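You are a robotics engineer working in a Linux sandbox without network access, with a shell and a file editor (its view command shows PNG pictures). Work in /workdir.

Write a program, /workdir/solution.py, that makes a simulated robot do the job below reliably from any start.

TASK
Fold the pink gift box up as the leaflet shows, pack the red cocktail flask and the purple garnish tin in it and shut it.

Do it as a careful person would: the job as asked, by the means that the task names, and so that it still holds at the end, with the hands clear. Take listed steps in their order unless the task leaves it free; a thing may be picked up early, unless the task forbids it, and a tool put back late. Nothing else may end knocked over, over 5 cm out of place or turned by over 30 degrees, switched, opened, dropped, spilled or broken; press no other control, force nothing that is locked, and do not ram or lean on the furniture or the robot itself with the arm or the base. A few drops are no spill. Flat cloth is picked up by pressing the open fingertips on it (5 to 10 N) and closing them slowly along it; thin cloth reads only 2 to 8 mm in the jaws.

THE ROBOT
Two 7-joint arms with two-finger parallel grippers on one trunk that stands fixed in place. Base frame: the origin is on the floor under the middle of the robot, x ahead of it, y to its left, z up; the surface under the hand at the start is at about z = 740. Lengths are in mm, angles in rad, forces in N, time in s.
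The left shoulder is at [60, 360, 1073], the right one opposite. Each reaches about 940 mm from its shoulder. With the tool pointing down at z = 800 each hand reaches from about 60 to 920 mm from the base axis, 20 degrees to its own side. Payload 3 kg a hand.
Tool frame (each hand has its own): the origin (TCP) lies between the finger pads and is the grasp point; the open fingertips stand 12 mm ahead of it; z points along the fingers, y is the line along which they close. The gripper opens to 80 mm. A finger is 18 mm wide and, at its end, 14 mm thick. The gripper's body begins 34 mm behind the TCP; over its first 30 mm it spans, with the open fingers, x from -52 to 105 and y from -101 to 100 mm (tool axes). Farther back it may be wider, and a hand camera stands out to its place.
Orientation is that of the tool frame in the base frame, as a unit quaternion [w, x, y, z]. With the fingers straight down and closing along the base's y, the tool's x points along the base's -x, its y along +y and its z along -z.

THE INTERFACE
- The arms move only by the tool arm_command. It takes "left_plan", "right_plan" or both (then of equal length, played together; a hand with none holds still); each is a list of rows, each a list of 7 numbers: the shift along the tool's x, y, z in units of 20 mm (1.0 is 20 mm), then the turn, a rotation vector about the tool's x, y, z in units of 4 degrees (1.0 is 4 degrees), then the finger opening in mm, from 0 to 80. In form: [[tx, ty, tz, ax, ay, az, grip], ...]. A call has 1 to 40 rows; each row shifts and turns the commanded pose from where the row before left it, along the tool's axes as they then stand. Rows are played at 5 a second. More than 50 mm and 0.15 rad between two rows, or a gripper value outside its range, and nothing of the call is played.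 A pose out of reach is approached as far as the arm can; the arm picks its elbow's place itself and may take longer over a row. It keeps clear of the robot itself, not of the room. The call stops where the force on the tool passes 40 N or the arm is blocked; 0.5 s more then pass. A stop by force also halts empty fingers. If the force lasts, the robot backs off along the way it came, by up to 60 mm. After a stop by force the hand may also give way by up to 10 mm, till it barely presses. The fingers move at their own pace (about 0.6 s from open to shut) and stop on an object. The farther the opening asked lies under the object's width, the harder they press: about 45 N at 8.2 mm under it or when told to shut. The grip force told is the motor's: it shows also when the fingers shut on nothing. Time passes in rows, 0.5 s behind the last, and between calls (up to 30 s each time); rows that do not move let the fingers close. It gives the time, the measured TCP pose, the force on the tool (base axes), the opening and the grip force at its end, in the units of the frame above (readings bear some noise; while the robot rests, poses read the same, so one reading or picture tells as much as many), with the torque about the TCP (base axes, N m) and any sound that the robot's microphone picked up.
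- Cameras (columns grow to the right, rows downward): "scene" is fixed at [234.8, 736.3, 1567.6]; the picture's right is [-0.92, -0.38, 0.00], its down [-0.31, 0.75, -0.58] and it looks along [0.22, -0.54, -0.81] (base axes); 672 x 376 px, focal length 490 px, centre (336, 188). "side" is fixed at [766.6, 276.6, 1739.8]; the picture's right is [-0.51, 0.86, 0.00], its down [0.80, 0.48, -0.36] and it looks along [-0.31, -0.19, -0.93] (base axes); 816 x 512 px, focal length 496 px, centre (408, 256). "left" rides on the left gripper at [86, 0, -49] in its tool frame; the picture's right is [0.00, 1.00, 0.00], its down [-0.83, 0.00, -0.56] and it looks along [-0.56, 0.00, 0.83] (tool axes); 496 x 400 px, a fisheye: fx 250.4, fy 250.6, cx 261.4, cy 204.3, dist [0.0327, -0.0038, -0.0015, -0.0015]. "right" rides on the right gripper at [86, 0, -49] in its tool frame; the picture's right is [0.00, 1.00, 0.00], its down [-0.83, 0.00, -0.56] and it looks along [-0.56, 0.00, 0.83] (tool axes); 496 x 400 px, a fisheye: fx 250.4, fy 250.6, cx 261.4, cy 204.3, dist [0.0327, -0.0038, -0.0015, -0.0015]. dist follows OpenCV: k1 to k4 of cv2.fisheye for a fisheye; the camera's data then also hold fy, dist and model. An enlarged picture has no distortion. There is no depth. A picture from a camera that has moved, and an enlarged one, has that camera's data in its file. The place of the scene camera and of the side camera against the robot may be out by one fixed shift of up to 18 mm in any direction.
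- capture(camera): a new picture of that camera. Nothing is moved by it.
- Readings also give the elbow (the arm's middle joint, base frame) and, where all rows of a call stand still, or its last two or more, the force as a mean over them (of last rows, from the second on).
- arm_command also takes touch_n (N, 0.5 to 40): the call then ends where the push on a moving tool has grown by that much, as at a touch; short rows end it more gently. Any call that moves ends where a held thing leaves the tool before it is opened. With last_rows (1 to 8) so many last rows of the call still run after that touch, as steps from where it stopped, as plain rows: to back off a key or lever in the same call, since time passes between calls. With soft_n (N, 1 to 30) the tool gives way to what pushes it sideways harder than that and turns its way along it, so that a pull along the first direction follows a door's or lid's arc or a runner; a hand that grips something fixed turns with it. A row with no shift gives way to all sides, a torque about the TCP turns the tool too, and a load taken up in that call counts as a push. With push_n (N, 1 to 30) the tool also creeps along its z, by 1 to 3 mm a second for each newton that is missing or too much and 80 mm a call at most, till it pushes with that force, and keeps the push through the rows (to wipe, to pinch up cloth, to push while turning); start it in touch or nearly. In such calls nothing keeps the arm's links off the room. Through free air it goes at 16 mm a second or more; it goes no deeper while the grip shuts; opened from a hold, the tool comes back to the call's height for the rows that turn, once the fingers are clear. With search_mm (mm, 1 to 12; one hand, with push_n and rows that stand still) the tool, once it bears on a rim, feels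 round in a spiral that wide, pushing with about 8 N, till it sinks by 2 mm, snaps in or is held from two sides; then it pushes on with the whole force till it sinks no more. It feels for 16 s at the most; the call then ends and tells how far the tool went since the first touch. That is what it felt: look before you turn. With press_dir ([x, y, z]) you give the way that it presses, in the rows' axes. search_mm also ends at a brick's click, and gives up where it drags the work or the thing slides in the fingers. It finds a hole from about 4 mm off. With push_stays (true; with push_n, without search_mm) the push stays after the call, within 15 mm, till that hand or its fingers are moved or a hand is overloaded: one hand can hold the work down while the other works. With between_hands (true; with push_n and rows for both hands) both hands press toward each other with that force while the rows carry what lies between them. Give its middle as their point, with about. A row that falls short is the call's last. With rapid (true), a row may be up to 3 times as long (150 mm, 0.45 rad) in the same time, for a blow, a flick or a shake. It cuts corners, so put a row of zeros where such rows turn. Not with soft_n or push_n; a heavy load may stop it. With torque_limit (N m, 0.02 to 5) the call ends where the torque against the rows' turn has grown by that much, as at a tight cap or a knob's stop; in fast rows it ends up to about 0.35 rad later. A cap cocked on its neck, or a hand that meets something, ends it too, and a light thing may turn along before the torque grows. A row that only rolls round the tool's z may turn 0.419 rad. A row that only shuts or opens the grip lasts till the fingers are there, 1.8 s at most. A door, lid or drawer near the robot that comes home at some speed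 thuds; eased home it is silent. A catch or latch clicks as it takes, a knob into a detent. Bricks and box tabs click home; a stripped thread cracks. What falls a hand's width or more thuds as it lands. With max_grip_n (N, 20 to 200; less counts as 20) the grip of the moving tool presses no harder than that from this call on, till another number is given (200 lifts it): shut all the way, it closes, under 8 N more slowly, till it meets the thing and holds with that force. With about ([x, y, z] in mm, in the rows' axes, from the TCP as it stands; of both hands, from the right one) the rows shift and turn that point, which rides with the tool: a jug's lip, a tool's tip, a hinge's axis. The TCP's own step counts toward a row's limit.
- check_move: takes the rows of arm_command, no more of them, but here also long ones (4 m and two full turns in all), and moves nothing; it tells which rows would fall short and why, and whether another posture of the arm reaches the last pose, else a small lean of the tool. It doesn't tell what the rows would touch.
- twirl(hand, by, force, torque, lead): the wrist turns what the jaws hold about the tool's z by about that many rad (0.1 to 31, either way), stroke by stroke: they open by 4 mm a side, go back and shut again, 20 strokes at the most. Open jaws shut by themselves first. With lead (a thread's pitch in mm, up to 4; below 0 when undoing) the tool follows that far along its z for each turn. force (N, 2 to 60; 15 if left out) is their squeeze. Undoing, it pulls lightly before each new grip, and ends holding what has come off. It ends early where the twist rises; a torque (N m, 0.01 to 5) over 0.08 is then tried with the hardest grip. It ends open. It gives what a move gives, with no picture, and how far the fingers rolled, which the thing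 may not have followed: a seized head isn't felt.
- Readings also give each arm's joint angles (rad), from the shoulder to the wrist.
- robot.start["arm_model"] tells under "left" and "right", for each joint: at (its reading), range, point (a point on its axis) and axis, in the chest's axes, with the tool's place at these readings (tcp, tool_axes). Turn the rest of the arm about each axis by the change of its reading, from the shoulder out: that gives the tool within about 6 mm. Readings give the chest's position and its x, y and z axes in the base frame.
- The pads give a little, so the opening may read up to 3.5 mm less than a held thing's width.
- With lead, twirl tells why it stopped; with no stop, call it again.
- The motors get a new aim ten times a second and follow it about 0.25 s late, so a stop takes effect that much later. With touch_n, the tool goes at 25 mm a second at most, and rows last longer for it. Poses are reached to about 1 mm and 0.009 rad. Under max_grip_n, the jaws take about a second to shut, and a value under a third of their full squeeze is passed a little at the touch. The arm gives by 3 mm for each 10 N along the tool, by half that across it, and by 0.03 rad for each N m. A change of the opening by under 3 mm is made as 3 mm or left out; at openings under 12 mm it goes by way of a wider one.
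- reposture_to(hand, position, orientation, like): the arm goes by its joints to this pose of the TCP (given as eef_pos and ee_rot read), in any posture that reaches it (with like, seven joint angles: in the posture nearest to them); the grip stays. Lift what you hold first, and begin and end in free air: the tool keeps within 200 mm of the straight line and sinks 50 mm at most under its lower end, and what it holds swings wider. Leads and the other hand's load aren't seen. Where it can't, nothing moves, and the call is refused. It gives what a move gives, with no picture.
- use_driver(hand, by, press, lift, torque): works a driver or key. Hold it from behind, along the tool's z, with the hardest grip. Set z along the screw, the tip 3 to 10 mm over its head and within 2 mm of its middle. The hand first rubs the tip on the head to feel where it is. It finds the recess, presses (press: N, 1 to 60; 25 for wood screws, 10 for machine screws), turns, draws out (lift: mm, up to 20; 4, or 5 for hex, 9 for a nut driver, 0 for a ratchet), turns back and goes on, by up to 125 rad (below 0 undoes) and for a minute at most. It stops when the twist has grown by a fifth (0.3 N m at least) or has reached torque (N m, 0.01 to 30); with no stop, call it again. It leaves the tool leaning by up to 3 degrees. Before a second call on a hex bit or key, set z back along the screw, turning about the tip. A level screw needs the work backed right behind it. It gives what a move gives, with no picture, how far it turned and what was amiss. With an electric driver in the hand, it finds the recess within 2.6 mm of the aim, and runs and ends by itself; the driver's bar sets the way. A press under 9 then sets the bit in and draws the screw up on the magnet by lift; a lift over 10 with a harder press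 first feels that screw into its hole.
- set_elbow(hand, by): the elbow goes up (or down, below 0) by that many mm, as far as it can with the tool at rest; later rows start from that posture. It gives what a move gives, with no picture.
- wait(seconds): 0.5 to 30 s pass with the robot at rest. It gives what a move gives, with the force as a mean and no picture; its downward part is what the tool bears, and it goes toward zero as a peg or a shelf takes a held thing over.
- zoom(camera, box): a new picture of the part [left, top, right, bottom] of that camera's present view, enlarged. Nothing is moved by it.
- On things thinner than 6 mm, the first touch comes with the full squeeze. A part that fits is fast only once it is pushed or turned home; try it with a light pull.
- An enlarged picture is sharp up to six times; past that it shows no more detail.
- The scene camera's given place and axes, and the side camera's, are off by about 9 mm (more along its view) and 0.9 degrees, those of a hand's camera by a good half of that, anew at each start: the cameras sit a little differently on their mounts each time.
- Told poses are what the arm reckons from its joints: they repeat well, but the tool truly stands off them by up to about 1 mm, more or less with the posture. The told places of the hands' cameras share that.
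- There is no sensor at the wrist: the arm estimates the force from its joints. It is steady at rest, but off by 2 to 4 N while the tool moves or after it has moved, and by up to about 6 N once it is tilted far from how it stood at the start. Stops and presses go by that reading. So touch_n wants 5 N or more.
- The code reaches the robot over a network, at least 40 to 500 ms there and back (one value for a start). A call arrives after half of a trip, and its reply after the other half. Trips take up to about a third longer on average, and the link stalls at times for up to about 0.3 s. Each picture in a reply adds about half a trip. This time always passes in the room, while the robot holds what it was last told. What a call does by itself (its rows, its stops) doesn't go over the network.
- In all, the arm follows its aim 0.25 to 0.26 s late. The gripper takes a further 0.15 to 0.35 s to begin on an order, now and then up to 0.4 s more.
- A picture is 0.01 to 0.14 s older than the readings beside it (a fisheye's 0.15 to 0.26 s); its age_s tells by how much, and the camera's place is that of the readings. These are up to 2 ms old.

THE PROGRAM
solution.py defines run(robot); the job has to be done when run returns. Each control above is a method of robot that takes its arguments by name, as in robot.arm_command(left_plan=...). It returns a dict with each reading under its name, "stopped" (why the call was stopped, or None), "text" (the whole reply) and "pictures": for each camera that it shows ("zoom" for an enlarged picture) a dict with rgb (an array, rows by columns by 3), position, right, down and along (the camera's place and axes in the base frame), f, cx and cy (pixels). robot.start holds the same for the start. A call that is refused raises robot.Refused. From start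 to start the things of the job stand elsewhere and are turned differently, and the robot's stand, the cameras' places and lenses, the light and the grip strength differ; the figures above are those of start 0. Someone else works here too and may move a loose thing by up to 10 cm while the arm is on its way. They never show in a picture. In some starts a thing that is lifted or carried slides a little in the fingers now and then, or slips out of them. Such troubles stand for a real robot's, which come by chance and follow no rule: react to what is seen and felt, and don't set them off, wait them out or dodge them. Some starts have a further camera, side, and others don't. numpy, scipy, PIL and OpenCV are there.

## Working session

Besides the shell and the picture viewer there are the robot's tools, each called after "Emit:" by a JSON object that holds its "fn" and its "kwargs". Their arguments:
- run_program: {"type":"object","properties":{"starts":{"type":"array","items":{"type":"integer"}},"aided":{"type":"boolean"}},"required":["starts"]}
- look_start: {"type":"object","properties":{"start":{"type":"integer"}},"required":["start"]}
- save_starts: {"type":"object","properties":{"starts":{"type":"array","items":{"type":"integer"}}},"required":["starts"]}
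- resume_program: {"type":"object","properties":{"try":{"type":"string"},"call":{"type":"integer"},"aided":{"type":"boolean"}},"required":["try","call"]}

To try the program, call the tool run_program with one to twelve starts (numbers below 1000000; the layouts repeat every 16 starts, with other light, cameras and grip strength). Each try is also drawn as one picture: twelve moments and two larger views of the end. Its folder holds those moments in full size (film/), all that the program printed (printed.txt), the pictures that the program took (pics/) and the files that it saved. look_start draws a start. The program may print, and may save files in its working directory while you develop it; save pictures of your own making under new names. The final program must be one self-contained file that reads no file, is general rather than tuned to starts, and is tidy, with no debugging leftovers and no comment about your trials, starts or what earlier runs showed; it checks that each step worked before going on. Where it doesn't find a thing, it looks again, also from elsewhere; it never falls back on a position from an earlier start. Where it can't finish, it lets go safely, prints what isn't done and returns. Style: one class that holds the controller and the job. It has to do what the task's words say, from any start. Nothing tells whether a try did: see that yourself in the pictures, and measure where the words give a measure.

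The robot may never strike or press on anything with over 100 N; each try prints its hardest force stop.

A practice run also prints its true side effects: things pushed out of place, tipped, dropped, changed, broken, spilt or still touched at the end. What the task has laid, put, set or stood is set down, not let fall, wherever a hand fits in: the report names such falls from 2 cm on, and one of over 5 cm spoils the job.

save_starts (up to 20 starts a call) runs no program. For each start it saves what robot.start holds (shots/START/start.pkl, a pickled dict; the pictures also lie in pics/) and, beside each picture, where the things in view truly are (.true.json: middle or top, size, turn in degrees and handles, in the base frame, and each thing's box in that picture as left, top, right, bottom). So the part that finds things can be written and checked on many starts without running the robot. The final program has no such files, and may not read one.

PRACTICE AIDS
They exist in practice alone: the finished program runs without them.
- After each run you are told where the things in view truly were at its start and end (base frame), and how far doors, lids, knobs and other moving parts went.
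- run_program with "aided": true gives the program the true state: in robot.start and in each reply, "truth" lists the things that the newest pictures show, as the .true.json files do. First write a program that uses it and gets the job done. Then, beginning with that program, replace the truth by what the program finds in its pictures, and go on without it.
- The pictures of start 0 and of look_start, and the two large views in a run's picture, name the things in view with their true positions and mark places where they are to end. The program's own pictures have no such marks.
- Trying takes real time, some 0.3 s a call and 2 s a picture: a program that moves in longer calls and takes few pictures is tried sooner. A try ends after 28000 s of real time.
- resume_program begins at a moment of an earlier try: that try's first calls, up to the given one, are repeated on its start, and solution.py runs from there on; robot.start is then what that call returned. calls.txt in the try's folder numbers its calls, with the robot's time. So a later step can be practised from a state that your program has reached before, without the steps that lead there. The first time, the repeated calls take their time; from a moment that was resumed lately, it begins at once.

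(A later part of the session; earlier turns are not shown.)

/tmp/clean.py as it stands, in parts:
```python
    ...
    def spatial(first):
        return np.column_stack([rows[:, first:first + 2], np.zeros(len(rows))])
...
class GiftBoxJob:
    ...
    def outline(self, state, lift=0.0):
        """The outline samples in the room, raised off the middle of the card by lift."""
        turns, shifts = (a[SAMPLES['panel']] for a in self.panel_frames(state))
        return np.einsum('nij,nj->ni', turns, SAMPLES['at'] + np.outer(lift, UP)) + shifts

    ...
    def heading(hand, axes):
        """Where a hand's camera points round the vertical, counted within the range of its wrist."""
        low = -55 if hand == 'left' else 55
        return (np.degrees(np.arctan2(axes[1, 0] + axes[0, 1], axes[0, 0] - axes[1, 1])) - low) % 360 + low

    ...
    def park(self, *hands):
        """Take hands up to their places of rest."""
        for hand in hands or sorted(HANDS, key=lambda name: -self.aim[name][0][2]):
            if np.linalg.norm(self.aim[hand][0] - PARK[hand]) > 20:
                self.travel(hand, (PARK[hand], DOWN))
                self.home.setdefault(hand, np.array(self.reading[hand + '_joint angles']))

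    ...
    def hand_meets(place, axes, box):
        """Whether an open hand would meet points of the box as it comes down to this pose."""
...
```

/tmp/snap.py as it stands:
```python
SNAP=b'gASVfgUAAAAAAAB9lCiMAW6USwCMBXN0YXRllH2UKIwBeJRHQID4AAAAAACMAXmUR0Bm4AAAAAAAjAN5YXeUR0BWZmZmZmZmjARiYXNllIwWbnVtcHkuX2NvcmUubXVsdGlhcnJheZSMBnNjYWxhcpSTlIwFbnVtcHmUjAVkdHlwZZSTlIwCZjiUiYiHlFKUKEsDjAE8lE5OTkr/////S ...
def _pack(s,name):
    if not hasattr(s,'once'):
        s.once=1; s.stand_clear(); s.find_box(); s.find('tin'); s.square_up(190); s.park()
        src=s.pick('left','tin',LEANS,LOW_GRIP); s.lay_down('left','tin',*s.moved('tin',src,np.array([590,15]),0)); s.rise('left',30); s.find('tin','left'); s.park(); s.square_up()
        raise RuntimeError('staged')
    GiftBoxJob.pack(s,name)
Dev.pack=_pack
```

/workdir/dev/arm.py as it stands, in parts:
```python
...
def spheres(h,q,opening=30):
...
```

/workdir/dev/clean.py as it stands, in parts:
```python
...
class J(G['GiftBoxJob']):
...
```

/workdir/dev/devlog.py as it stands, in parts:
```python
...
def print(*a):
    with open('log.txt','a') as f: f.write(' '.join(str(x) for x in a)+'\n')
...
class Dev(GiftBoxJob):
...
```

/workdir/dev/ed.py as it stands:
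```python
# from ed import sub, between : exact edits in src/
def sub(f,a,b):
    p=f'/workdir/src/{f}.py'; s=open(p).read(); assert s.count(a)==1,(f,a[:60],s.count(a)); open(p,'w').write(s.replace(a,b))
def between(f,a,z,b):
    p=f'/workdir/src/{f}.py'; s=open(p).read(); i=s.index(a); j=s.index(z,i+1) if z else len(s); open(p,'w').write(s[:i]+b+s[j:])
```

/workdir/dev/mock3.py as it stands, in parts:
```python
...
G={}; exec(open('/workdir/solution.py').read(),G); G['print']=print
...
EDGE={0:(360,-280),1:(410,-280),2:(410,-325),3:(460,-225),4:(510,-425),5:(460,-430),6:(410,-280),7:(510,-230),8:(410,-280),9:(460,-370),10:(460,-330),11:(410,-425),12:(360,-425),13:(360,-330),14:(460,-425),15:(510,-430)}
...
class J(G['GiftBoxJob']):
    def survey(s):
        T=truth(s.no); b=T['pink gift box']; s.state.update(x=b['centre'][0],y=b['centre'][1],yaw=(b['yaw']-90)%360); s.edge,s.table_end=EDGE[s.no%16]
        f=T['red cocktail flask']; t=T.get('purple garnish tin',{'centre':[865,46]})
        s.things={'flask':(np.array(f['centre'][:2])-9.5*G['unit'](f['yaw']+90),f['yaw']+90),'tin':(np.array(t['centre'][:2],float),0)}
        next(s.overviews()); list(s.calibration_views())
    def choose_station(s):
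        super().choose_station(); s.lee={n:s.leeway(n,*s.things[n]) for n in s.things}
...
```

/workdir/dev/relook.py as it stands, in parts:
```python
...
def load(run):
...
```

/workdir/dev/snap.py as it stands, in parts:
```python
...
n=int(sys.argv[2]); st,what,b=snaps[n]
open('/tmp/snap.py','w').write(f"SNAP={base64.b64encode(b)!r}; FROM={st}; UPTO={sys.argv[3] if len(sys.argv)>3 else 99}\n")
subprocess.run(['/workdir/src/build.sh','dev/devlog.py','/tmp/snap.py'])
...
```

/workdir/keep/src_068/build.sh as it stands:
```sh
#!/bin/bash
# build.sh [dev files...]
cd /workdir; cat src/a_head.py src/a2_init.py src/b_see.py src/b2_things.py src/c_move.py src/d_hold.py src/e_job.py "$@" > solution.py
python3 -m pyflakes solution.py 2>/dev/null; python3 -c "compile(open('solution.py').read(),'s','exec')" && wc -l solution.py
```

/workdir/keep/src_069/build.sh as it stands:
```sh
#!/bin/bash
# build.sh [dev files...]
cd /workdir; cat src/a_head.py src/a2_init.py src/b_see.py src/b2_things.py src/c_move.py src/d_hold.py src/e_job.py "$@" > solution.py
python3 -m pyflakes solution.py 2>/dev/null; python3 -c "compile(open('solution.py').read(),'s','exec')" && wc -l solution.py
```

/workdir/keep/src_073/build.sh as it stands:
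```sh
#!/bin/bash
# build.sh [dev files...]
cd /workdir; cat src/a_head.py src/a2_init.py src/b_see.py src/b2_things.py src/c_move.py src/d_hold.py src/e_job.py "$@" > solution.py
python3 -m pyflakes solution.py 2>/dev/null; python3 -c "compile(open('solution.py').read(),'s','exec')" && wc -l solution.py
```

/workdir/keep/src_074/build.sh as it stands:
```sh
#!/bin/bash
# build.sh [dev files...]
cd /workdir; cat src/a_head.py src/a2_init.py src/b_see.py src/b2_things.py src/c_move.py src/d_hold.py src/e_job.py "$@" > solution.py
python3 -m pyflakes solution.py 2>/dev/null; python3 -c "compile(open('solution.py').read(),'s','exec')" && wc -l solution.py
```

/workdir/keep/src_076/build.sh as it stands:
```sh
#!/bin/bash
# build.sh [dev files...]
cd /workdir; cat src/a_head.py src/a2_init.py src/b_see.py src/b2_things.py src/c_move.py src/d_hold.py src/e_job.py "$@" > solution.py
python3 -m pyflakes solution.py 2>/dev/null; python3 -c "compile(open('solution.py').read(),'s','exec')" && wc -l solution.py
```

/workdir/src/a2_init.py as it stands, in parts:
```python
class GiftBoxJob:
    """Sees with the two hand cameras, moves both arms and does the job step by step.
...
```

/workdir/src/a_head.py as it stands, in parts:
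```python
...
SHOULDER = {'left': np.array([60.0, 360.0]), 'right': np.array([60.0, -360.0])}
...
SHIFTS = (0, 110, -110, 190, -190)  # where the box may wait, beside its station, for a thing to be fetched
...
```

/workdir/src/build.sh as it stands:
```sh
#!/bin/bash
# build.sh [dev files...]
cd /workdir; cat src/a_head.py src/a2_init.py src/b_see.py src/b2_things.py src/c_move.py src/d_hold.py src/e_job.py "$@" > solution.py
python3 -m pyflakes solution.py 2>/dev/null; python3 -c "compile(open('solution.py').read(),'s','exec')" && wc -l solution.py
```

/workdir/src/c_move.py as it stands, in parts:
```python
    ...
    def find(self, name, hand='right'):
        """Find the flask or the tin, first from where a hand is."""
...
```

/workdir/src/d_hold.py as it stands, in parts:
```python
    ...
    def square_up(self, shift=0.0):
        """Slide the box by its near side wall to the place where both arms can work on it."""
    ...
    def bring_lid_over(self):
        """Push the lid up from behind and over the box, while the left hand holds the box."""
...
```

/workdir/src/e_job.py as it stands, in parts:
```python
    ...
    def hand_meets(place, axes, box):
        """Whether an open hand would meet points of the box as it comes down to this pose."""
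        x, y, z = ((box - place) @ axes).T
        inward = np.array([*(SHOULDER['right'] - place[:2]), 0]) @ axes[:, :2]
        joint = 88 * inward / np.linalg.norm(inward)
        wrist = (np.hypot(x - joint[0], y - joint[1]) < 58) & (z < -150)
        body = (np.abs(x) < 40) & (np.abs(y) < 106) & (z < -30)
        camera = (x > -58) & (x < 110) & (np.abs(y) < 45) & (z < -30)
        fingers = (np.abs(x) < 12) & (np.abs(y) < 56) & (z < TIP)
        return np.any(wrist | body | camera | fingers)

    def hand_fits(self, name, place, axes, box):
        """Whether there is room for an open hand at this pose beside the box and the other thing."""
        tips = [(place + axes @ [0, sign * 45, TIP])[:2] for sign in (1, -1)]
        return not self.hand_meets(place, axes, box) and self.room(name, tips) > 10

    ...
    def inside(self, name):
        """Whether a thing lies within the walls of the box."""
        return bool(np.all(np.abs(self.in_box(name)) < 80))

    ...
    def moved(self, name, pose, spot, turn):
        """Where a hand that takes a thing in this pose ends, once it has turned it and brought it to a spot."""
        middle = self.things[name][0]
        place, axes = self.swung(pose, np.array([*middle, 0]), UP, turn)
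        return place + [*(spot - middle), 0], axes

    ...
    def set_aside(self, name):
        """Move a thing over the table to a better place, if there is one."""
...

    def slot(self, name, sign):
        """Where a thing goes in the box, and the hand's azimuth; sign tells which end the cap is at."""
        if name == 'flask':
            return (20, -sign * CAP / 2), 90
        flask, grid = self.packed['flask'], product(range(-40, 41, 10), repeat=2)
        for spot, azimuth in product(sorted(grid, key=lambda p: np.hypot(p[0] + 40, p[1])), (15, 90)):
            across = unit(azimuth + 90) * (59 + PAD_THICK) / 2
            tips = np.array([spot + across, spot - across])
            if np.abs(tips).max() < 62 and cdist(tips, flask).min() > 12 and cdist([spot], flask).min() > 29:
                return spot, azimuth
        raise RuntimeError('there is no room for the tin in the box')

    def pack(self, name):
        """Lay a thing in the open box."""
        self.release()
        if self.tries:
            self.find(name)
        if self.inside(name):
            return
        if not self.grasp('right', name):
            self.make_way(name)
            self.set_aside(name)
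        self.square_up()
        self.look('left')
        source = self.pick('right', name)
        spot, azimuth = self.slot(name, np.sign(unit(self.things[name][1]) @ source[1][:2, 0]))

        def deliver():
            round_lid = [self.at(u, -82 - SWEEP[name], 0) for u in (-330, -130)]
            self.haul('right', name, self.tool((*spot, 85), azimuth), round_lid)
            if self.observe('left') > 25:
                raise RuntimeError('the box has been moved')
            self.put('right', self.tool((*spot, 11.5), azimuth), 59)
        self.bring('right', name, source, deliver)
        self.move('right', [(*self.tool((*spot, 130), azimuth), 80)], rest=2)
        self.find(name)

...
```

```bash
cd /workdir && cat > /tmp/t81.py <<'E'
import sys; sys.path.insert(0,'/workdir/dev')
from clean import *
from scipy.spatial.transform import Rotation as Rot
np.set_printoptions(precision=0,suppress=True,linewidth=200)
looks,snaps,rec=pickle.load(open('runs/081_start131/dev.pkl','rb')); s=J(R)
for r in rec:
    if 33<r['n']<57 and 'left' in r['hands']:
        q=r['r']['left_ee_rot']; A=Rot.from_quat([*q[1:],q[0]]).as_matrix(); p=np.array(r['r']['left_eef_pos']); box=s.outline(r['state'])
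        print(r['n'],r['who'][-28:],p,'head',round(s.heading('left',A)),'F',np.array(r['r']['left_ft_force']),'elbow',np.array(r['r']['left_elbow']),'meets',s.hand_meets(p,A,box),r['ttext'][:60])
        if r['n']==43: pickle.dump((p,A,box,r['r']['left_joint angles']),open('/tmp/p.pkl','wb'))
E
python3 /tmp/t81.py; grep -n "hand_meets\|hand_fits" src/*.py | cut -c1-150; sed -n 1,60p dev/arm.py | cut -c1-200
```

```text
35 _code/pack_things/_pack/pick [738.  71. 785.] head 195 F [-1.  2.  2.] elbow [ 366.  301. 1171.] meets False T(553,368,90) ri90 in89 ba34 fl49 s+90 w+90 be+85 s-89 w-93 
37 _code/pack_things/_pack/pick [738.  70. 756.] head 195 F [-0.  1.  2.] elbow [ 370.  296. 1152.] meets False T(553,368,90) ri90 in89 ba34 fl49 s+90 w+90 be+85 s-89 w-93 
38 /pack_things/_pack/pick/grip [738.  70. 756.] head 195 F [-1.  2.  2.] elbow [ 370.  296. 1152.] meets False T(553,368,90) ri90 in89 ba34 fl49 s+90 w+90 be+85 s-89 w-93 
39 _code/pack_things/_pack/pick [738.  71. 770.] head 195 F [-0.  1.  0.] elbow [ 368.  298. 1162.] meets False T(553,368,90) ri90 in89 ba34 fl49 s+90 w+90 be+85 s-89 w-93 
41 k_things/_pack/lay_down/haul [587.  16. 770.] head 195 F [-1.  3.  3.] elbow [ 331.  292. 1242.] meets True T(551,387,90) in89 ba10 li-4 fl48 s+90 w+90 be+84 s-89 w-93 
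42 ck_things/_pack/lay_down/put [587.  16. 770.] head 195 F [-0.  3.  3.] elbow [ 331.  292. 1242.] meets True T(551,387,90) in89 ba10 li-4 fl48 s+90 w+90 be+84 s-89 w-93 
43 ck_things/_pack/lay_down/put [587.  16. 759.] head 195 F [-2.  2.  2.] elbow [ 335.  289. 1235.] meets True T(551,387,90) in89 ba7 li-4 fl48 s+90 w+90 be+84 s-89 w-93 b
44 ck_things/_pack/lay_down/put [588.  16. 756.] head 195 F [-2.  2.  5.] elbow [ 336.  289. 1233.] meets True T(551,387,90) in89 ba6 li-4 fl48 s+90 w+90 be+84 s-89 w-93 b
45 ings/_pack/lay_down/put/grip [587.  16. 754.] head 195 F [-2.  2.  4.] elbow [ 336.  288. 1232.] meets True T(550,394,90) ba6 li-4 fl52 s+90 w+90 be+84 s-89 w-93 be-83
46 ings/_pack/lay_down/put/rise [587.  15. 824.] head 195 F [-1.  2. -0.] elbow [ 311.  299. 1273.] meets True T(550,394,90) ba8 li-3 fl49 s+90 w+90 be+84 s-89 w-93 be-83
47 _code/pack_things/_pack/rise [588.  15. 853.] head 195 F [-0.  2.  1.] elbow [ 301.  306. 1286.] meets True T(550,394,90) ba8 li-3 fl49 s+90 w+90 be+84 s-89 w-93 be-83
49 _pack/park/travel/straighten [588.  15. 853.] head 195 F [-0.  2.  2.] elbow [ 287.  281. 1295.] meets True T(550,394,90) ba8 li-3 fl49 s+90 w+90 be+84 s-89 w-93 be-83
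51 ack_things/_pack/park/travel [ 450.  500. 1040.] head 180 F [-0.  0.  1.] elbow [  25.  352. 1398.] meets False T(550,394,90) fr90 ri90 in89 ba8 fl49 s+90 w+90 be+84 s-89 f
53 e/approach/travel/straighten [ 450.  500. 1040.] head 180 F [-1.  1.  2.] elbow [  35.  325. 1397.] meets False T(550,394,90) fr90 ri90 in89 ba8 fl49 s+90 w+90 be+84 s-89 f
55 p/pinch_side/approach/travel [474. 369. 849.] head 90 F [-1.  2.  1.] elbow [ 167.  367. 1382.] meets False T(550,394,90) fr90 ri90 in89 ba8 li-3 s+90 w+90 be+84 s-89 w
src/e_job.py:22:    def hand_meets(place, axes, box):
src/e_job.py:33:    def hand_fits(self, name, place, axes, box):
src/e_job.py:36:        return not self.hand_meets(place, axes, box) and self.room(name, tips) > 10
src/e_job.py:46:            if (not lean or unit(camera) @ away > 0.5) and self.hand_fits(name, place, axes, box):
src/e_job.py:116:            return not under.any() and not self.hand_meets(place, axes, box)
src/e_job.py:187:                    and self.hand_fits(name, *self.moved(name, pose, spot, turn), box)
# offline arm model (capsules)
import numpy as np, pickle
from scipy.spatial.transform import Rotation as Rot
from scipy.optimize import least_squares
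AM=pickle.load(open('/workdir/shots/0/start.pkl','rb'))['arm_model']
CH=np.array([0,0,1073.])
def fk(h,q):
    m=AM[h]; R=np.eye(3); t=np.zeros(3); P=[];A=[]
    for a,p,q0,qi in zip(m['axis'],m['point'],m['at'],q):
        a=np.array(a);p=np.array(p); P.append(R@p+t+CH); A.append(R@a)
        Q=Rot.from_rotvec(a/np.linalg.norm(a)*(qi-q0)).as_matrix(); t=t+R@(p-Q@p); R=R@Q
    return R@np.array(m['tcp'])+t+CH, R@np.array(m['tool_axes']).T, np.array(P),np.array(A)
def swivel(h,q):
    _,_,P,A=fk(h,q); S,E,W=P[0],P[3],P[4]; d=(W-S)/np.linalg.norm(W-S)
    up=np.array([0,0,1.])-d*d[2]; up/=np.linalg.norm(up); left=np.cross(up,d)
    return np.degrees(np.arctan2((E-S)@left,(E-S)@up))*(1 if h=='left' else -1)
def ik(h,pose,sw,q0=None):
    p,R=pose; rg=np.array(AM[h]['range'])
    def f(q):
        x,M,_,_=fk(h,q); return np.r_[(x-p)/100,Rot.from_matrix(M@R.T).as_rotvec(),np.radians(swivel(h,q)-sw)*.3]
    best=None
    for q in ([q0] if q0 is not None else [])+[np.array([0,.5,0,1.8,0,.8,j]) for j in (-.8,-2.6,1)]:
        r=least_squares(f,np.clip(q,rg[:,0]+1e-3,rg[:,1]-1e-3),bounds=rg.T,xtol=1e-5,ftol=1e-6,max_nfev=60)
        if best is None or r.cost<best.cost: best=r
        if best.cost<1e-6: break
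    return best.x,np.linalg.norm(best.fun[:6])*100
def spheres(h,q,opening=30):
    x,M,P,A=fk(h,q); W=P[4]; z5=(W-P[3]); z5=A[4]*np.sign(A[4]@z5); y5=A[5]*(-1 if h=="left" else 1); tz=M[:,2]; T=x-tz*207
    S=[]
    def cap(n,a,b,r):
        for s in np.linspace(0,1,int(np.linalg.norm(b-a)/10)+2): S.append((n,*(a+(b-a)*s),r))
    cap('upper',P[1]-A[1]*50,P[1]+A[1]*50,70); cap('upper',P[1],P[1]+A[2]*np.sign(A[2]@(P[3]-P[1]))*230,62); cap('base',P[1],P[1]-np.array([0,0,330.]),72)
    cap('elbow',P[3]-A[3]*50,P[3]+A[3]*50,62); cap('fore',W-z5*380,W-z5*215,57)
    cap('strap',W-z5*215+y5*25,W-z5*130+y5*78,38); cap('strap',W-z5*130+y5*78,W+y5*85,38); cap('motor',W+y5*40,W+y5*82,48)
    cap('l6',W,T,50); cap('l6',T,T-tz*38,46); cap('l7',T,T+tz*75,45)
    cap('l7b',T+tz*82,T+tz*82+(M[:,0]-M[:,1])*0,30)
    for zz,r in ((-78,28),(-56,22)): cap('hand',x+tz*zz-M[:,1]*(101-r),x+tz*zz+M[:,1]*(101-r),r+3)
    cap('cam',x-tz*70+M[:,0]*30,x-tz*55+M[:,0]*88,19)
    for s in (1,-1): cap('finger',x+M[:,1]*s*(opening/2+7)+tz*3,x+M[:,1]*s*(opening/2+13)-tz*30,10)
    return [s[0] for s in S],np.array([s[1:] for s in S])
def clear(ql,qr,ol=30,orr=30):
    na,a=spheres('left',ql,ol); nb,b=spheres('right',qr,orr)
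    D=np.linalg.norm(a[:,None,:3]-b[None,:,:3],axis=2)-a[:,3,None]-b[None,:,3]; i,j=np.unravel_index(D.argmin(),D.shape)
    return D[i,j],na[i],nb[j]
import cv2
_M={h:(np.array(AM[h]['axis'])/np.linalg.norm(AM[h]['axis'],axis=1,keepdims=True),np.array(AM[h]['point']),np.array(AM[h]['at'])) for h in AM}
def fk(h,q):
    ax,pt,at=_M[h]; R=np.eye(3); t=np.zeros(3); P=np.zeros((7,3));A=np.zeros((7,3))
    for i in range(7):
        P[i]=R@pt[i]+t; A[i]=R@ax[i]; Q=cv2.Rodrigues(ax[i]*(q[i]-at[i]))[0]; t=P[i]-R@Q@pt[i]; R=R@Q
    return R@AM[h]['tcp']+t+CH, R@np.array(AM[h]['tool_axes']).T, P+CH,A
RG=np.array(AM['left']['range'])
def track(h,q,p,R,W=np.ones(7),it=12):
    q=np.array(q,float)
    for _ in range(it):
        x,M,P,A=fk(h,q); e=np.r_[(p-x)/1000,cv2.Rodrigues(R@M.T)[0][:,0]*.3]
        if np.linalg.norm(e)<2e-4: break
        J=np.vstack([np.cross(A,x-P).T/1000,A.T*.3])*W
        for k in range(3):
            dq=W*(J.T@np.linalg.solve(J@J.T+1e-4*np.eye(6),e)); bad=((q+dq>RG[:,1])&(q>=RG[:,1]-1e-6))|((q+dq<RG[:,0])&(q<=RG[:,0]+1e-6))
```

```bash
cd /workdir && python3 - <<'E'
import sys; sys.path.insert(0,'/workdir/dev')
from ed import *
sub('e_job',"def hand_meets(place, axes, box):","def hand_meets(hand, place, axes, box):")
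sub('e_job',"inward = np.array([*(SHOULDER['right'] - place[:2]), 0])","inward = np.array([*(SHOULDER[hand] - place[:2]), 0])")
sub('e_job',"def hand_fits(self, name, place, axes, box):","def hand_fits(self, hand, name, place, axes, box):")
sub('e_job',"return not self.hand_meets(place, axes, box) and self.room","return not self.hand_meets(hand, place, axes, box) and self.room")
sub('e_job',"and self.hand_fits(name, place, axes, box):","and self.hand_fits(hand, name, place, axes, box):")
sub('e_job',"not under.any() and not self.hand_meets(place, axes, box)","not under.any() and not self.hand_meets(hand, place, axes, box)")
sub('e_job',"and self.hand_fits(name, *self.moved(","and self.hand_fits(hand, name, *self.moved(")
sub('e_job',"    def slot(",'''    def seek(self, name):
        """Find a thing again; one that is not to be seen may have rolled under the lid, and is fetched from there."""
        try:
            self.find(name)
        except RuntimeError:
            self.square_up(max(SHIFTS))
            self.find(name)
            if not self.inside(name):
                self.set_aside(name)

    def slot(''')
sub('e_job',"""        if self.tries:
            self.find(name)
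        if self.inside(name):""","""        if self.tries:
            self.seek(name)
        if self.inside(name):""")
import pickle,base64,numpy as np
looks,snaps,rec=pickle.load(open('/workdir/runs/081_start131/dev.pkl','rb'))
d=pickle.loads(snaps[0][2]); r=[r for r in rec if r['n']<=66][-1]; print(r['n'],r['r']['clock'])
d.update(n=0,state=[l for l in looks if l['n'][0][0]==66][0]['result'],opening={'left':80.,'right':80.}); d.pop('aim'); d['things']['tin']=(np.array([765.,-43.]),0.)
open('/tmp/snap.py','w').write(f"SNAP={base64.b64encode(pickle.dumps(d))!r}; FROM=5\n"+'''
def _pack(s,name):
    if not hasattr(s,'once'): s.once=1; raise RuntimeError('slipped')
    GiftBoxJob.pack(s,name)
Dev.pack=_pack
''')
print(d['packed'].keys(),round(d['state']['back']))
E
grep -E " 11(28|29|30)\." runs/081_start131/calls.txt; src/build.sh dev/devlog.py /tmp/snap.py; sed -n 457,545p src/d_hold.py
```

```text
65 1129.2
dict_keys(['flask']) 34
688 1129.2 s arm_command
689 1129.4 s capture
1888 solution.py
    def lid_slope(self):
        """How far the lid stands open."""
        return 180 - self.state['back'] - self.state['lid']

    def on_lid(self, slope, rear=None, lean=25.0):
        """Pose with one finger on the lid at this slope and, if given, the other one at u = rear."""
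        closing, normal = unit(lean), unit(90 + slope)
        hinge = np.array([-81.0, WALL + CREASE_Z]) + CARD_HALF * normal
        if rear is None:
            point = hinge + 138 * unit(slope) - (80 + PAD_THICK) * closing
        else:
            point = rear, hinge[1] + max(-(rear - hinge[0] + span * closing[0]) * normal[0] / normal[1]
                                         - span * closing[1] for span in (80, 80 + PAD_THICK))
        return self.along_u(*point, -lean, -40)

    def bring_lid_over(self):
        """Push the lid up from behind and over the box, while the left hand holds the box."""
        def behind(slope, opening):
            bent = (rest - slope) * (0.08 if lid < 15 else 0.45)    # a crease that was bent before gives more
            hinge = np.array([-END_U, CREASE_Z]) + WALL * unit(max(90, slope + lid + bent))
            lean = -np.clip(slope - flap - 42, 25, 68)              # so that the flap stays clear of the palm
            if slope > 98:
                point = hinge + (LID + CARD_HALF) * unit(slope) - 12 * unit(79 - lean)
            else:
                point = hinge + 138 * unit(slope) + CARD_HALF * unit(90 + slope)
            return *self.along_u(*point, lean, opening / 2 + PAD_THICK), opening
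        self.square_up()
        self.clamp('left')
        self.observe('right', *COVER)
        lid, flap, rest = self.state['lid'], self.state['flap'], self.lid_slope()
        way = [behind(slope, 80 * (1 - ramp(slope, 84, 98)))
               for slope in np.linspace(rest + 8, 68, int((rest - 60) / 6) + 2)]
        place, axes, opening = way[0]
        self.travel('right', (place - axes[:, 2] * 70, axes), opening, lowest=280)
        self.move('right', way, step=12, rest=1)
        self.state.update(back=90.0, lid=22.0)
        self.holder = None
        place, axes = self.pose('left')[0], self.aim['left'][1]
        self.move('left', [(place, axes)])
        self.grip('left', 30)
        self.move('left', [(place - axes[:, 2] * 35, axes), (*self.tool((220, 20, 130), 0, 25), 80)])

    def lower_lid(self):
        """Bring the lid down, wings inside, until its flap is just above the front wall."""
        if self.lid_slope() > 62:
            self.bring_lid_over()
        else:
            self.travel('left', self.tool((220, 20, 130), 0, 25))
            self.travel('right', self.on_lid(max(self.lid_slope() + 10, 30), -97))
        slopes = [a for a in (55, 50, 45, 38, 30, 24) if a < max(self.lid_slope() + 10, 30)]
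        self.move('right', [self.on_lid(a, -97) for a in slopes], step=8, rest=1)
        self.move('right', [self.on_lid(20, rear, 27.5) for rear in (-92, -82.9)], step=4, rest=1)
        self.state.update(back=90.0, lid=69.0)

    def tuck_flap(self):
        """Lower the lid further while one finger steers its flap in behind the front wall."""
        def tip_at(u, z):
            return self.tool((u, 0, z), 0, 25, spot=(-PAD_HALF, 0, TIP))

        def on_flap(angle, radius, gap=0.0):
            crease = np.array([-END_U, WALL + CREASE_Z]) + LID * unit(20)
            return tip_at(*(crease + radius * unit(20 - angle) + (CARD_HALF + gap) * unit(110 - angle)))
        self.observe('left', 'lid')
        if not 60 < self.state['lid'] < 80:
            raise RuntimeError('the lid has not come down')
        self.aim['left'] = self.pose('left')
        self.move('left', [(*on_flap(25, 34, 22), 0), on_flap(40, 34, 4)], step=15)
        self.move('left', [on_flap(*pose) for pose in ((60, 36), (75, 35), (95, 34), (113, 33))], step=5, rest=1)
        unloaded = self.force('right')[2]
        for slope, u, z in ((16, 61, 72), (12, 64, 68), (9, 69, 66)):
            self.play({'right': [self.on_lid(slope, -82.9, slope + 7.5)], 'left': [tip_at(u, z)]},
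                      step=4, turn=0.03, rest=1)
        self.move('left', [self.tool((100, 0, 80), 0, 25), self.tool((160, 0, 120), 0, 25)], step=12)
        return self.force('right')[2] - unloaded < 12

    def shut_lid(self):
        """Shut the lid and hold it down until the card has settled."""
        ajar = self.lid_slope() < 14
        if ajar:
            self.travel('right', self.on_lid(20, -88, 27.5))
        else:
            self.lower_lid()
        if ajar or self.tuck_flap():
            self.move('right', [self.on_lid(a, -82.9, a + 7.5) for a in (9, 5, 2, 0.5)], step=3, turn=0.02, rest=1)
            self.dwell(8)
        place, axes = self.aim['right']
        self.move('right', [(place + self.axes @ shift, axes) for shift in ((-5, 0, 10), (-20, 0, 100))], step=8)
        self.state.update(back=89.0, lid=91.0, flap=88.0)
        self.look('right', 'back', 'lid')
```

Emit:
{"fn": "resume_program", "kwargs": {"try": "081_start131", "call": 689, "aided": true}}

```text
start 131: the program ran to its end; ended at 1507 s after 270 calls; force stops 6, the hardest at 51 N; side effects: none; picture: runs/082_start131/film.png
truly, at the start (base frame, mm): pink gift box middle [649.0, 300.0, 741.0], turned 17.0 degrees; red cocktail flask middle [631.0, -22.0, 749.0], turned 77.0 degrees; pink gift box inside top [649.0, 301.0, 743.0], turned 17.0 degrees; purple garnish tin middle [865.0, 46.0, 748.0], turned 150.0 degrees; pink gift box left back ear middle [519.0, 371.0, 741.0], turned to 0.0 degrees (shut 90.0, open 0.0); pink gift box left lid wing middle [497.0, 477.0, 741.0], turned to 0.0 degrees (shut 90.0, open 0.0); pink gift box back wall middle [617.0, 403.0, 741.0], turned to -0.0 degrees (shut 90.0, open 0.0); pink gift box lid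 middle [586.0, 501.0, 741.0], turned to 0.0 degrees (shut 90.0, open 0.0); pink gift box left side middle [551.0, 269.0, 741.0], turned to -0.0 degrees (shut 90.0, open 0.0); pink gift box lid flap middle [557.0, 595.0, 741.0], turned to 0.0 degrees (shut 90.0, open 0.0); pink gift box right lid wing middle [673.0, 532.0, 741.0], turned to 0.0 degrees (shut 90.0, open 0.0); pink gift box right back ear middle [715.0, 433.0, 741.0], turned to 0.0 degrees (shut 90.0, open 0.0); pink gift box left front ear middle [583.0, 166.0, 741.0], turned to -0.0 degrees (shut 90.0, open 0.0); pink gift box right side middle [748.0, 330.0, 741.0], turned to -0.0 degrees (shut 90.0, open 0.0); pink gift box front wall middle [682.0, 196.0, 741.0], turned to -0.0 degrees (shut 90.0, open 0.0); pink gift box wall top middle [690.0, 168.0, 741.0], turned to -0.0 degrees (shut 90.0, open 0.0)
truly, at the end (base frame, mm): pink gift box middle [547.0, 180.0, 741.0], turned -179.0 degrees; red cocktail flask middle [544.0, 200.0, 752.0], turned 91.0 degrees; pink gift box inside top [547.0, 179.0, 743.0], turned -179.0 degrees; purple garnish tin middle [546.0, 146.0, 751.0], turned 31.0 degrees; pink gift box lid flap middle [551.0, -111.0, 811.0], turned to 48.7 degrees (shut 90.0, open 0.0); pink gift box right lid wing middle [477.0, -26.0, 795.0], turned to 89.7 degrees (shut 90.0, open 0.0); pink gift box lid middle [549.0, -27.0, 774.0], turned to -2.3 degrees (shut 90.0, open 0.0); pink gift box left lid wing middle [620.0, -24.0, 795.0], turned to 92.8 degrees (shut 90.0, open 0.0); pink gift box wall top middle [546.0, 259.0, 795.0], turned to 89.6 degrees (shut 90.0, open 0.0); pink gift box front wall middle [546.0, 262.0, 768.0], turned to 89.5 degrees (shut 90.0, open 0.0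); pink gift box inner wall middle [546.0, 255.0, 768.0], turned to 89.6 degrees (shut 90.0, open 0.0); pink gift box right back ear middle [500.0, 98.0, 768.0], turned to 83.6 degrees (shut 90.0, open 0.0); pink gift box back wall middle [548.0, 73.0, 749.0], turned to 15.9 degrees (shut 90.0, open 0.0); pink gift box left back ear middle [596.0, 99.0, 768.0], turned to 82.5 degrees (shut 90.0, open 0.0); pink gift box right side middle [470.0, 179.0, 768.0], turned to 90.2 degrees (shut 90.0, open 0.0); red oak chip tin middle [545.0, 820.0, 763.0], turned -90.0 degrees
truly, parts that move: pink gift box left back ear turns from 90 (shut) to 0 (open) degrees: 0 at the start, 0 to 84.5 on the way, 82.5 at the end; pink gift box left lid wing turns from 90 (shut) to 0 (open) degrees: 0 at the start, 0 to 92.9 on the way, 92.8 at the end; pink gift box back wall turns from 90 (shut) to 0 (open) degrees: -0 at the start, -0 to 34.2 on the way, 15.9 at the end; pink gift box lid turns from 90 (shut) to 0 (open) degrees: 0 at the start, -4.1 to 0 on the way, -2.3 at the end; pink gift box left side turns from 90 (shut) to 0 (open) degrees: -0 at the start, -0 to 89.2 on the way, 89.2 at the end; pink gift box lid flap turns from 90 (shut) to 0 (open) degrees: 0 at the start, 0 to 51.9 on the way, 48.7 at the end; pink gift box right lid wing turns from 90 (shut) to 0 (open) degrees: 0 at the start, 0 to 89.8 on the way, 89.7 at the end; pink gift box right back ear turns from 90 (shut) to 0 (open) degrees: 0 at the start, 0 to 85.4 on the way, 83.6 at the end
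```

```bash
cd /workdir && grep -v "     check" runs/082_start131/log.txt | cut -c1-170; src/build.sh
```

```text
== #0 pack the tin
pack the tin: slipped
[1137] #6 find_box l n445 0.99 (550,180,90) e[-1.9  0.2 -0. ] s+91/90
[1137] #7 tin None ([586.0, 15.0, 748.0], -30.0, 180)
[1143] #12 tin None ([586.0, 15.0, 748.0], -30.0, 180)
[1146] #15 tin None ([586.0, 15.0, 748.0], -30.0, 180)
[1149] #18 tin None ([586.0, 15.0, 748.0], -30.0, 180)
[1152] #21 tin None ([586.0, 15.0, 748.0], -30.0, 180)
[1156] #24 tin None ([586.0, 15.0, 748.0], -30.0, 180)
[1166] #31 pinch_side l n52 0.98 (551,180,91) e[-1.1  0.6  0.8] li-11/-3
[1190] #48 square_up l n74 1.00 (550,373,90) e[-1.8  0.9 -0.3] s+90/89
[1190] #49 tin (array([586.,  18.]), 45) ([586.0, 15.0, 748.0], -30.0, 180)
[1204] #60 tin (array([585.,  15.]), 225) ([586.0, 15.0, 748.0], -30.0, 180)
[1206] #63 tin (array([586.,  14.]), 90) ([586.0, 15.0, 748.0], -30.0, 180)
[1223] #75 tin (array([699., -94.]), 270) ([700.0, -94.0, 748.0], -30.0, 180)
[1237] #86 pinch_side l n55 0.86 (552,373,90) e[-0.6  1.3  0. ] li-10/-3
[1252] #96 square_up l n77 1.00 (549,180,90) e[-1.7  1.6 -0.2] li-10/-3 s+90/89
[1252] #97 pack l n76 1.00 (549,180,90) e[-1.7  1.7 -0.2] li-10/-3
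[1258] #101 tin (array([696., -91.]), 180) ([700.0, -94.0, 748.0], -30.0, 180)
[1261] #104 tin (array([695., -90.]), 270) ([700.0, -94.0, 748.0], -30.0, 180)
[1277] #111 deliver l n77 1.00 (549,180,90) e[-1.7  1.8 -0.2] li-10/-3
[1288] #118 tin (array([549., 142.]), 90) ([549.0, 144.0, 751.0], 120.0, 180)
== #118 shut the lid
[1299] #128 clamp r n255 0.96 (549,179,90) e[-1.6  0.9 -0.1] s+90/89
[1304] #132 pinch_side l n85 0.87 (549,179,90) e[-1.7  0.9 -0.1] 
[1309] #137 clamp r n216 0.97 (548,180,90) e[-1.8  0.8 -0. ] 
[1309] #138 bring_lid_over r n215 0.97 (548,180,91) e[-1.7  0.9 -0. ] ba16/16 li-2/-3 fl49/49
  NOTE #141 bring_lid_over/lower_lid: stopped in row 4 (right hand): the force on the tool passed its limit at 49 N (the readings are from after the stop); the commanded 
shut the lid: stopped in row 4 (right hand): the force on the tool passed its limit at 49 N (the readings are from after the stop); the commanded pose is now the measured
  NOTE #142 let_go/stand_clear: stopped in row 1 (right hand): the force on the tool passed its limit at 49 N (the readings are from after the stop); the commanded pose i
The right hand does not come free: stopped in row 1 (right hand): the force on the tool passed its limit at 49 N (the readings are from after the stop); the commanded pos
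[1333] #152 find_box l n458 0.99 (547,180,91) e[-2.   0.5  0.2] ba16/16 li-2/-3 fl49/49 s+91/90
[1340] #156 clamp r n260 0.97 (548,181,90) e[-1.6  0.7  0.1] s+90/90
[1346] #160 pinch_side l n81 0.86 (548,181,90) e[-1.8  1.  -0. ] 
[1351] #165 clamp r n220 0.97 (546,181,91) e[-1.6  0.9  0.1] 
[1351] #166 bring_lid_over r n217 0.97 (546,181,91) e[-1.6  0.9  0.1] ba15/16 li-1/-2 fl49/49
  NOTE #169 bring_lid_over/lower_lid: stopped in row 4 (right hand): the force on the tool passed its limit at 51 N (the readings are from after the stop); the commanded 
shut the lid: stopped in row 4 (right hand): the force on the tool passed its limit at 51 N (the readings are from after the stop); the commanded pose is now the measured
  NOTE #170 let_go/stand_clear: stopped in row 1 (right hand): the force on the tool passed its limit at 51 N (the readings are from after the stop); the commanded pose i
The right hand does not come free: stopped in row 1 (right hand): the force on the tool passed its limit at 51 N (the readings are from after the stop); the commanded pos
[1385] #187 find_box l n447 0.99 (547,181,91) e[-1.9  0.6  0.3] ba15/16 li-1/-2 fl49/49 s+91/90
[1390] #190 clamp r n257 0.96 (547,181,91) e[-1.8  0.8  0.3] s+90/90
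[1395] #193 pinch_side l n81 0.84 (547,181,91) e[-1.7  0.4  0.1] 
[1401] #198 clamp r n216 0.97 (546,182,91) e[-1.7  0.7  0.1] 
[1401] #199 bring_lid_over r n212 0.97 (546,182,91) e[-1.8  0.9 -0.2] ba15/16 li-1/-2 fl49/49
  NOTE #208 travel/bring_lid_over: stopped in row 19 (right hand): the force on the tool passed its limit at 40 N (the readings are from after the stop); the commanded po
shut the lid: stopped in row 19 (right hand): the force on the tool passed its limit at 40 N (the readings are from after the stop); the commanded pose is now the measure
[1439] #224 find_box l n453 1.00 (546,181,91) e[-1.9  0.6  0.2] ba15/16 li-1/-2 fl49/49 s+91/90
[1445] #228 clamp r n263 0.97 (546,181,91) e[-1.8  0.9  0.2] s+90/90
[1451] #232 pinch_side l n80 0.87 (546,182,91) e[-1.7  1.1 -0. ] 
[1457] #237 clamp r n216 0.97 (545,182,91) e[-1.8  1.1  0. ] 
[1457] #238 bring_lid_over r n213 0.97 (545,182,91) e[-1.7  1.2  0. ] ba15/16 li-1/-2 fl48/49
  NOTE #247 travel/bring_lid_over: stopped in row 19 (right hand): the force on the tool passed its limit at 40 N (the readings are from after the stop); the commanded po
shut the lid: stopped in row 19 (right hand): the force on the tool passed its limit at 40 N (the readings are from after the stop); the commanded pose is now the measure
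[1502] #268 find_box l n446 0.99 (545,181,91) e[-2.1  0.6  0.2] ba15/16 li-1/-2 fl49/49 s+91/90
Stopped: could not shut the lid. Not done: shutting the box.
END 1507.0 T(547,180,91) fr90 ri90 in90 ba16 fl49 s+90 w+90 be+84 w-93 be-82
1797 solution.py
```

```bash
cd /workdir && sed -n 373,421p src/d_hold.py; cat > /tmp/t82.py <<'E'
import sys; sys.path.insert(0,'/workdir/dev')
from clean import *
from arm import spheres
np.set_printoptions(precision=0,suppress=True,linewidth=200)
looks,snaps,rec=pickle.load(open('runs/082_start131/dev.pkl','rb')); s=J(R)
for r in rec:
    if r['n'] in(140,141,169,208):
        n,S=spheres('right',np.array(r['r']['right_joint angles']),80); z=S[:,2]-S[:,3]; print(r['n'],np.array(r['r']['right_eef_pos']),'F',np.array(r['r']['right_ft_force']),'lowest',n[z.argmin()],round(z.min()-740),S[z.argmin(),:2])
from mock3 import R as M,J as MJ
import io,contextlib
for back in (16,20,24,27,30,34,40):
    r=M('3'); j=MJ(r); j.no=3
    with contextlib.redirect_stdout(io.StringIO()): j.survey(); j.choose_station(); j.park()
    j.state.update({**G['OPEN_BOX'],'back':float(back),'lid':-1.,'x':j.station[0],'y':j.station[1],'yaw':90.})
    W=[]; mv=j.move; j.move=lambda h,w,**k:(W.extend(w) if h=='right' and k.get('step')==12 else 0,mv(h,w,**k))
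    j.bring_lid_over(); P=np.array([[x,y,z] for x in(-20,20) for y in(-101,101) for z in(-34,-100)])
    print(back,round(min((w[0]+P@w[1].T)[:,2].min() for w in W)-740))
E
python3 /tmp/t82.py; grep -h "bring_lid_over r" runs/0[67]*/log.txt | grep -oE "ba[0-9]+" | sort | uniq -c | tr '\n' ' '
```

```text
    def raise_back(self):
        """Tip the box forward, set the fingertips behind the back wall and stand it up as the box comes down.

        A push on the lid would bend the lid's own crease instead. The wall lags
        behind the fingers until its crease gives, so meanwhile the hand slants
        further to keep its palm off the lid.
        """
        def held(pitch):
            return self.pitched((place + UP * 4 * ramp(pitch, 0, 6), axes), END_U, pitch)

        def behind(angle, radius, slant=37):
            u, z = [-END_U, CREASE_Z] + radius * unit(180 - angle) + CARD_HALF * unit(270 - angle)
            return self.tool((u, -20, z), 180, angle - 90 - slant, spot=(-PAD_HALF, 0, TIP))
        self.release()
        self.rock(False)
        self.square_up()
        self.clamp('left', (0, 0, 5))
        place, axes = self.aim['left']
        angles = np.linspace(self.state['back'] - 3, 93, 36)
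        pitches = np.interp(angles, (48, 92), (PITCH, 0))
        slants = np.interp(angles, (0, 50, 68, 93), (37, 63, 63, 38))
        right = [self.pitched(behind(angle, 46, slant), END_U, pitch)
                 for angle, slant, pitch in zip(angles, slants, pitches)]
        tipping = [held(pitch) for pitch in np.linspace(0, pitches[0], 16)]
        clear = [self.tool((-345, -20, 170), 180, lean) for lean in (-25, -75)]
        self.travel('right', clear[0])
        self.move('right', clear[1:])
        try:
            self.move('left', tipping, rest=1)
            seen = self.fit([self.capture('right')], {**self.state, 'pitch': pitches[0]})
            if seen is None or abs(seen['pitch'] - pitches[0]) > 6:
                raise RuntimeError('the box has slipped in the fingers')
            self.move('right', right[:1], step=15, rest=1, touch_n=12)
            self.play({'left': [held(pitch) for pitch in pitches], 'right': right}, rest=1)
        except RuntimeError:    # out from under the lid first; then the box is set down, if it is still held
            self.move('right', clear[::-1], step=15)
            reached = cdist([self.aim['left'][0]], [pose[0] for pose in tipping]).argmin()
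            if self.width('left') > 1.2:
                with suppress(RuntimeError):
                    self.move('left', tipping[reached::-1], touch_n=10)
            raise
        self.dwell(25)
        way = [behind(*pose) for pose in ((78, 85), (65, 120), (55, 155), (45, 200))]
        self.move('right', way + clear[::-1], step=15)
        self.state['back'] = 42.0
        self.release()
        self.look('right', 'back')

    def hold_lid(self, v, opening):
140 [ 550. -179.  778.] F [-2.  2. -1.] lowest base -69 [  60. -360.]
141 [ 552. -175.  774.] F [-2.  3.  0.] lowest base -69 [  60. -360.]
169 [ 554. -176.  774.] F [ 1.  4. -0.] lowest base -69 [  60. -360.]
208 [ 552. -178.  776.] F [-2.  2.  1.] lowest base -69 [  60. -360.]
16 -68
20 -54
24 -40
27 -29
30 -18
34 1
40 30
      3 ba25       3 ba26       1 ba27       2 ba30       6 ba32       4 ba33       8 ba34       1 ba35       1 ba36       2 ba37       1 ba38       2 ba39       2 ba40 
```

```bash
cd /workdir && cat > /tmp/t82.py <<'E'
import sys; sys.path.insert(0,'/workdir/dev')
from clean import *
from arm import spheres
from scipy.spatial.transform import Rotation as Rot
np.set_printoptions(precision=2,suppress=True,linewidth=200)
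for run,ns in (('082_start131',range(138,143)),('080_start131',range(203,208))):
  looks,snaps,rec=pickle.load(open(f'runs/{run}/dev.pkl','rb'))
  for r in rec:
    if r['n'] in ns and 'right' in r['hands']:
        q=r['r']['right_ee_rot']; A=Rot.from_quat([*q[1:],q[0]]).as_matrix()
        n,S=spheres('right',np.array(r['r']['right_joint angles']),80); z=S[:,2]-S[:,3]+1000*(np.array(n)=='base'); print(run,r['n'],r['who'][-22:],np.array(r['r']['right_eef_pos']),'y',A[:,1],'z',A[:,2],'lowest',n[z.argmin()],round(z.min()-740),S[z.argmin(),:2].round())
E
python3 /tmp/t82.py;  grep -H "bring_lid_over r" runs/0[67]*/log.txt | grep -E "ba(2[0-9]|30)" | cut -c6-120; grep -n "^LID\|^WALL\|LID,\|WALL," src/a_head.py | head
```

```text
082_start131 140 /bring_lid_over/travel [ 550.3 -178.6  778.2] y [-0.    0.38  0.93] z [-0.01  0.93 -0.38] lowest hand -39 [ 551. -260.]
082_start131 141 wer_lid/bring_lid_over [ 552.  -175.2  773.6] y [0.01 0.44 0.9 ] z [ 0.01  0.9  -0.44] lowest hand -37 [ 551. -261.]
082_start131 142 box/stand_clear/let_go [ 552.7 -169.1  791.9] y [0.01 0.42 0.91] z [ 0.01  0.91 -0.42] lowest hand -22 [ 552. -253.]
080_start131 205 /bring_lid_over/travel [ 556.1 -156.2  845.6] y [-0.01  0.44  0.9 ] z [-0.01  0.9  -0.44] lowest hand 35 [ 557. -241.]
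080_start131 206 wer_lid/bring_lid_over [551.3  97.8 911.2] y [-0.02  0.91  0.42] z [-0.01  0.42 -0.91] lowest finger 138 [552.  56.]
067_start36/log.txt:[1011] #528 bring_lid_over r n205 0.93 (607,167,91) e[-0.8  0.8  0.5] ba25/34 li12 fl41/47
067_start44/log.txt:[1016] #566 bring_lid_over r n204 0.97 (452,156,91) e[-0.6  0.7  0.2] ba30/36 li6 fl44/48
067_start47/log.txt:[959] #580 bring_lid_over r n205 0.93 (603,174,89) e[0.2 2.1 0.3] ba27/35 li11 fl43/48
068_start34/log.txt:[968] #639 bring_lid_over r n199 0.92 (505,173,91) e[1.1 1.9 0.2] ba26/35 li12 fl43/48
068_start39/log.txt:[918] #551 bring_lid_over r n202 0.92 (597,171,94) e[0.2 1.6 0.2] ba26/35 li11 fl44/49
068_start40/log.txt:[1004] #600 bring_lid_over r n193 0.93 (492,173,93) e[-0.9  1.9  0.3] ba25/34 li12 fl43/48
068_start45/log.txt:[884] #568 bring_lid_over r n204 0.94 (459,152,90) e[ 1.3  1.6 -0.1] ba26/35 li11 fl44/49
068_start46/log.txt:[947] #530 bring_lid_over r n214 0.98 (557,186,91) e[2.4 0.7 0. ] ba30/35 li7 fl45/48
070_start92/log.txt:[1091] #608 bring_lid_over r n211 0.94 (443,161,91) e[-0.   2.2  0.3] ba25/34 li11 fl43/49
34:WALL = 53.0                         # from the foot crease to the top of a wall
39:LID, WING_V, WING, FLAP = 153.0, 72.3, 44.0, 43.8
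```

```bash
cd /workdir && grep -n "^PITCH" src/a_head.py; cat > /tmp/t83.py <<'E'
import sys; sys.path.insert(0,'/workdir/dev')
from clean import *
from mock3 import EDGE
from scipy.spatial.transform import Rotation as Rot
P=np.array([[x,y,z] for x in(-20,20) for y in(-101,101) for z in(-34,-64)])
for f in sorted(glob.glob('runs/0[6-8]*/dev.pkl')):
    if f<'runs/066': continue
    looks,snaps,rec=pickle.load(open(f,'rb'))
    for r in rec:
        if r['who'].endswith('bring_lid_over/travel') and 'right' in r['hands']:
            q=r['r']['right_ee_rot']; A=Rot.from_quat([*q[1:],q[0]]).as_matrix(); p=np.array(r['r']['right_eef_pos'])+70*A[:,2]; Q=p+P@A.T; k=Q[:,2].argmin(); st=r['state']; t=r['truth'] or {}
            no=int(f.split('start')[1].split('/')[0])%16
            print(f[5:-8],'slope',round(180-st['back']-st['lid'],1),'true',round(180-t.get('back',0)-t.get('lid',0),1),'flap',round(st['flap']),'lowest',round(Q[k,2]-740),'y',round(Q[k,1]),'end',EDGE[no][1])
E
python3 /tmp/t83.py
```

```text
41:PITCH = 42.0                        # how far the box is tipped forward to get behind its back wall
066_start64 slope 142.5 true 144.2 flap 45 lowest 10 y -182 end -280
067_start33 slope 143.7 true 145.1 flap 46 lowest 7 y -175 end -280
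067_start35 slope 143.6 true 145.0 flap 46 lowest 7 y -167 end -225
067_start36 slope 143.4 true 147.1 flap 41 lowest -5 y -176 end -425
067_start37 slope 142.9 true 144.2 flap 46 lowest 11 y -164 end -430
067_start39 slope 143.4 true 144.7 flap 47 lowest 10 y -186 end -230
067_start44 slope 143.2 true 145.5 flap 44 lowest 5 y -191 end -425
067_start47 slope 142.5 true 145.7 flap 43 lowest 4 y -173 end -430
068_start32 slope 143.9 true 145.2 flap 46 lowest 6 y -198 end -280
068_start34 slope 142.4 true 145.9 flap 43 lowest 2 y -174 end -325
068_start38 slope 143.8 true 145.3 flap 46 lowest 6 y -179 end -280
068_start39 slope 143.0 true 146.3 flap 44 lowest 2 y -177 end -230
068_start40 slope 143.1 true 181.1 flap 43 lowest -3 y -173 end -280
068_start44 slope 143.8 true 145.2 flap 45 lowest 4 y -196 end -425
068_start45 slope 142.7 true 146.0 flap 44 lowest 3 y -197 end -330
068_start46 slope 143.6 true 145.7 flap 45 lowest 3 y -159 end -425
070_start87 slope 143.8 true 145.1 flap 46 lowest 6 y -184 end -230
070_start91 slope 141.0 true 141.9 flap 47 lowest 19 y -182 end -425
070_start92 slope 143.3 true 181.2 flap 43 lowest -1 y -185 end -425
073_start32 slope 146.8 true 146.9 flap 49 lowest 1 y -200 end -280
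073_start44 slope 146.3 true 146.4 flap 49 lowest 3 y -194 end -425
073_start84 slope 145.6 true 146.0 flap 48 lowest 3 y -184 end -425
073_start87 slope 146.0 true 146.1 flap 49 lowest 4 y -190 end -230
073_start91 slope 146.8 true 146.9 flap 48 lowest -1 y -184 end -425
073_start92 slope 147.0 true 181.2 flap 49 lowest -1 y -193 end -425
073_start93 slope 145.6 true 145.9 flap 47 lowest 2 y -201 end -330
073_start95 slope 144.8 true 145.1 flap 47 lowest 6 y -192 end -430
079_start131 slope 147.1 true 147.2 flap 49 lowest -2 y -167 end -225
080_start131 slope 147.1 true 147.0 flap 49 lowest -1 y -168 end -225
082_start131 slope 165.8 true 166.2 flap 49 lowest -69 y -183 end -225
082_start131 slope 165.9 true 166.3 flap 49 lowest -70 y -184 end -225
082_start131 slope 165.9 true 166.4 flap 49 lowest -71 y -183 end -225
082_start131 slope 166.0 true 166.4 flap 48 lowest -72 y -184 end -225
```

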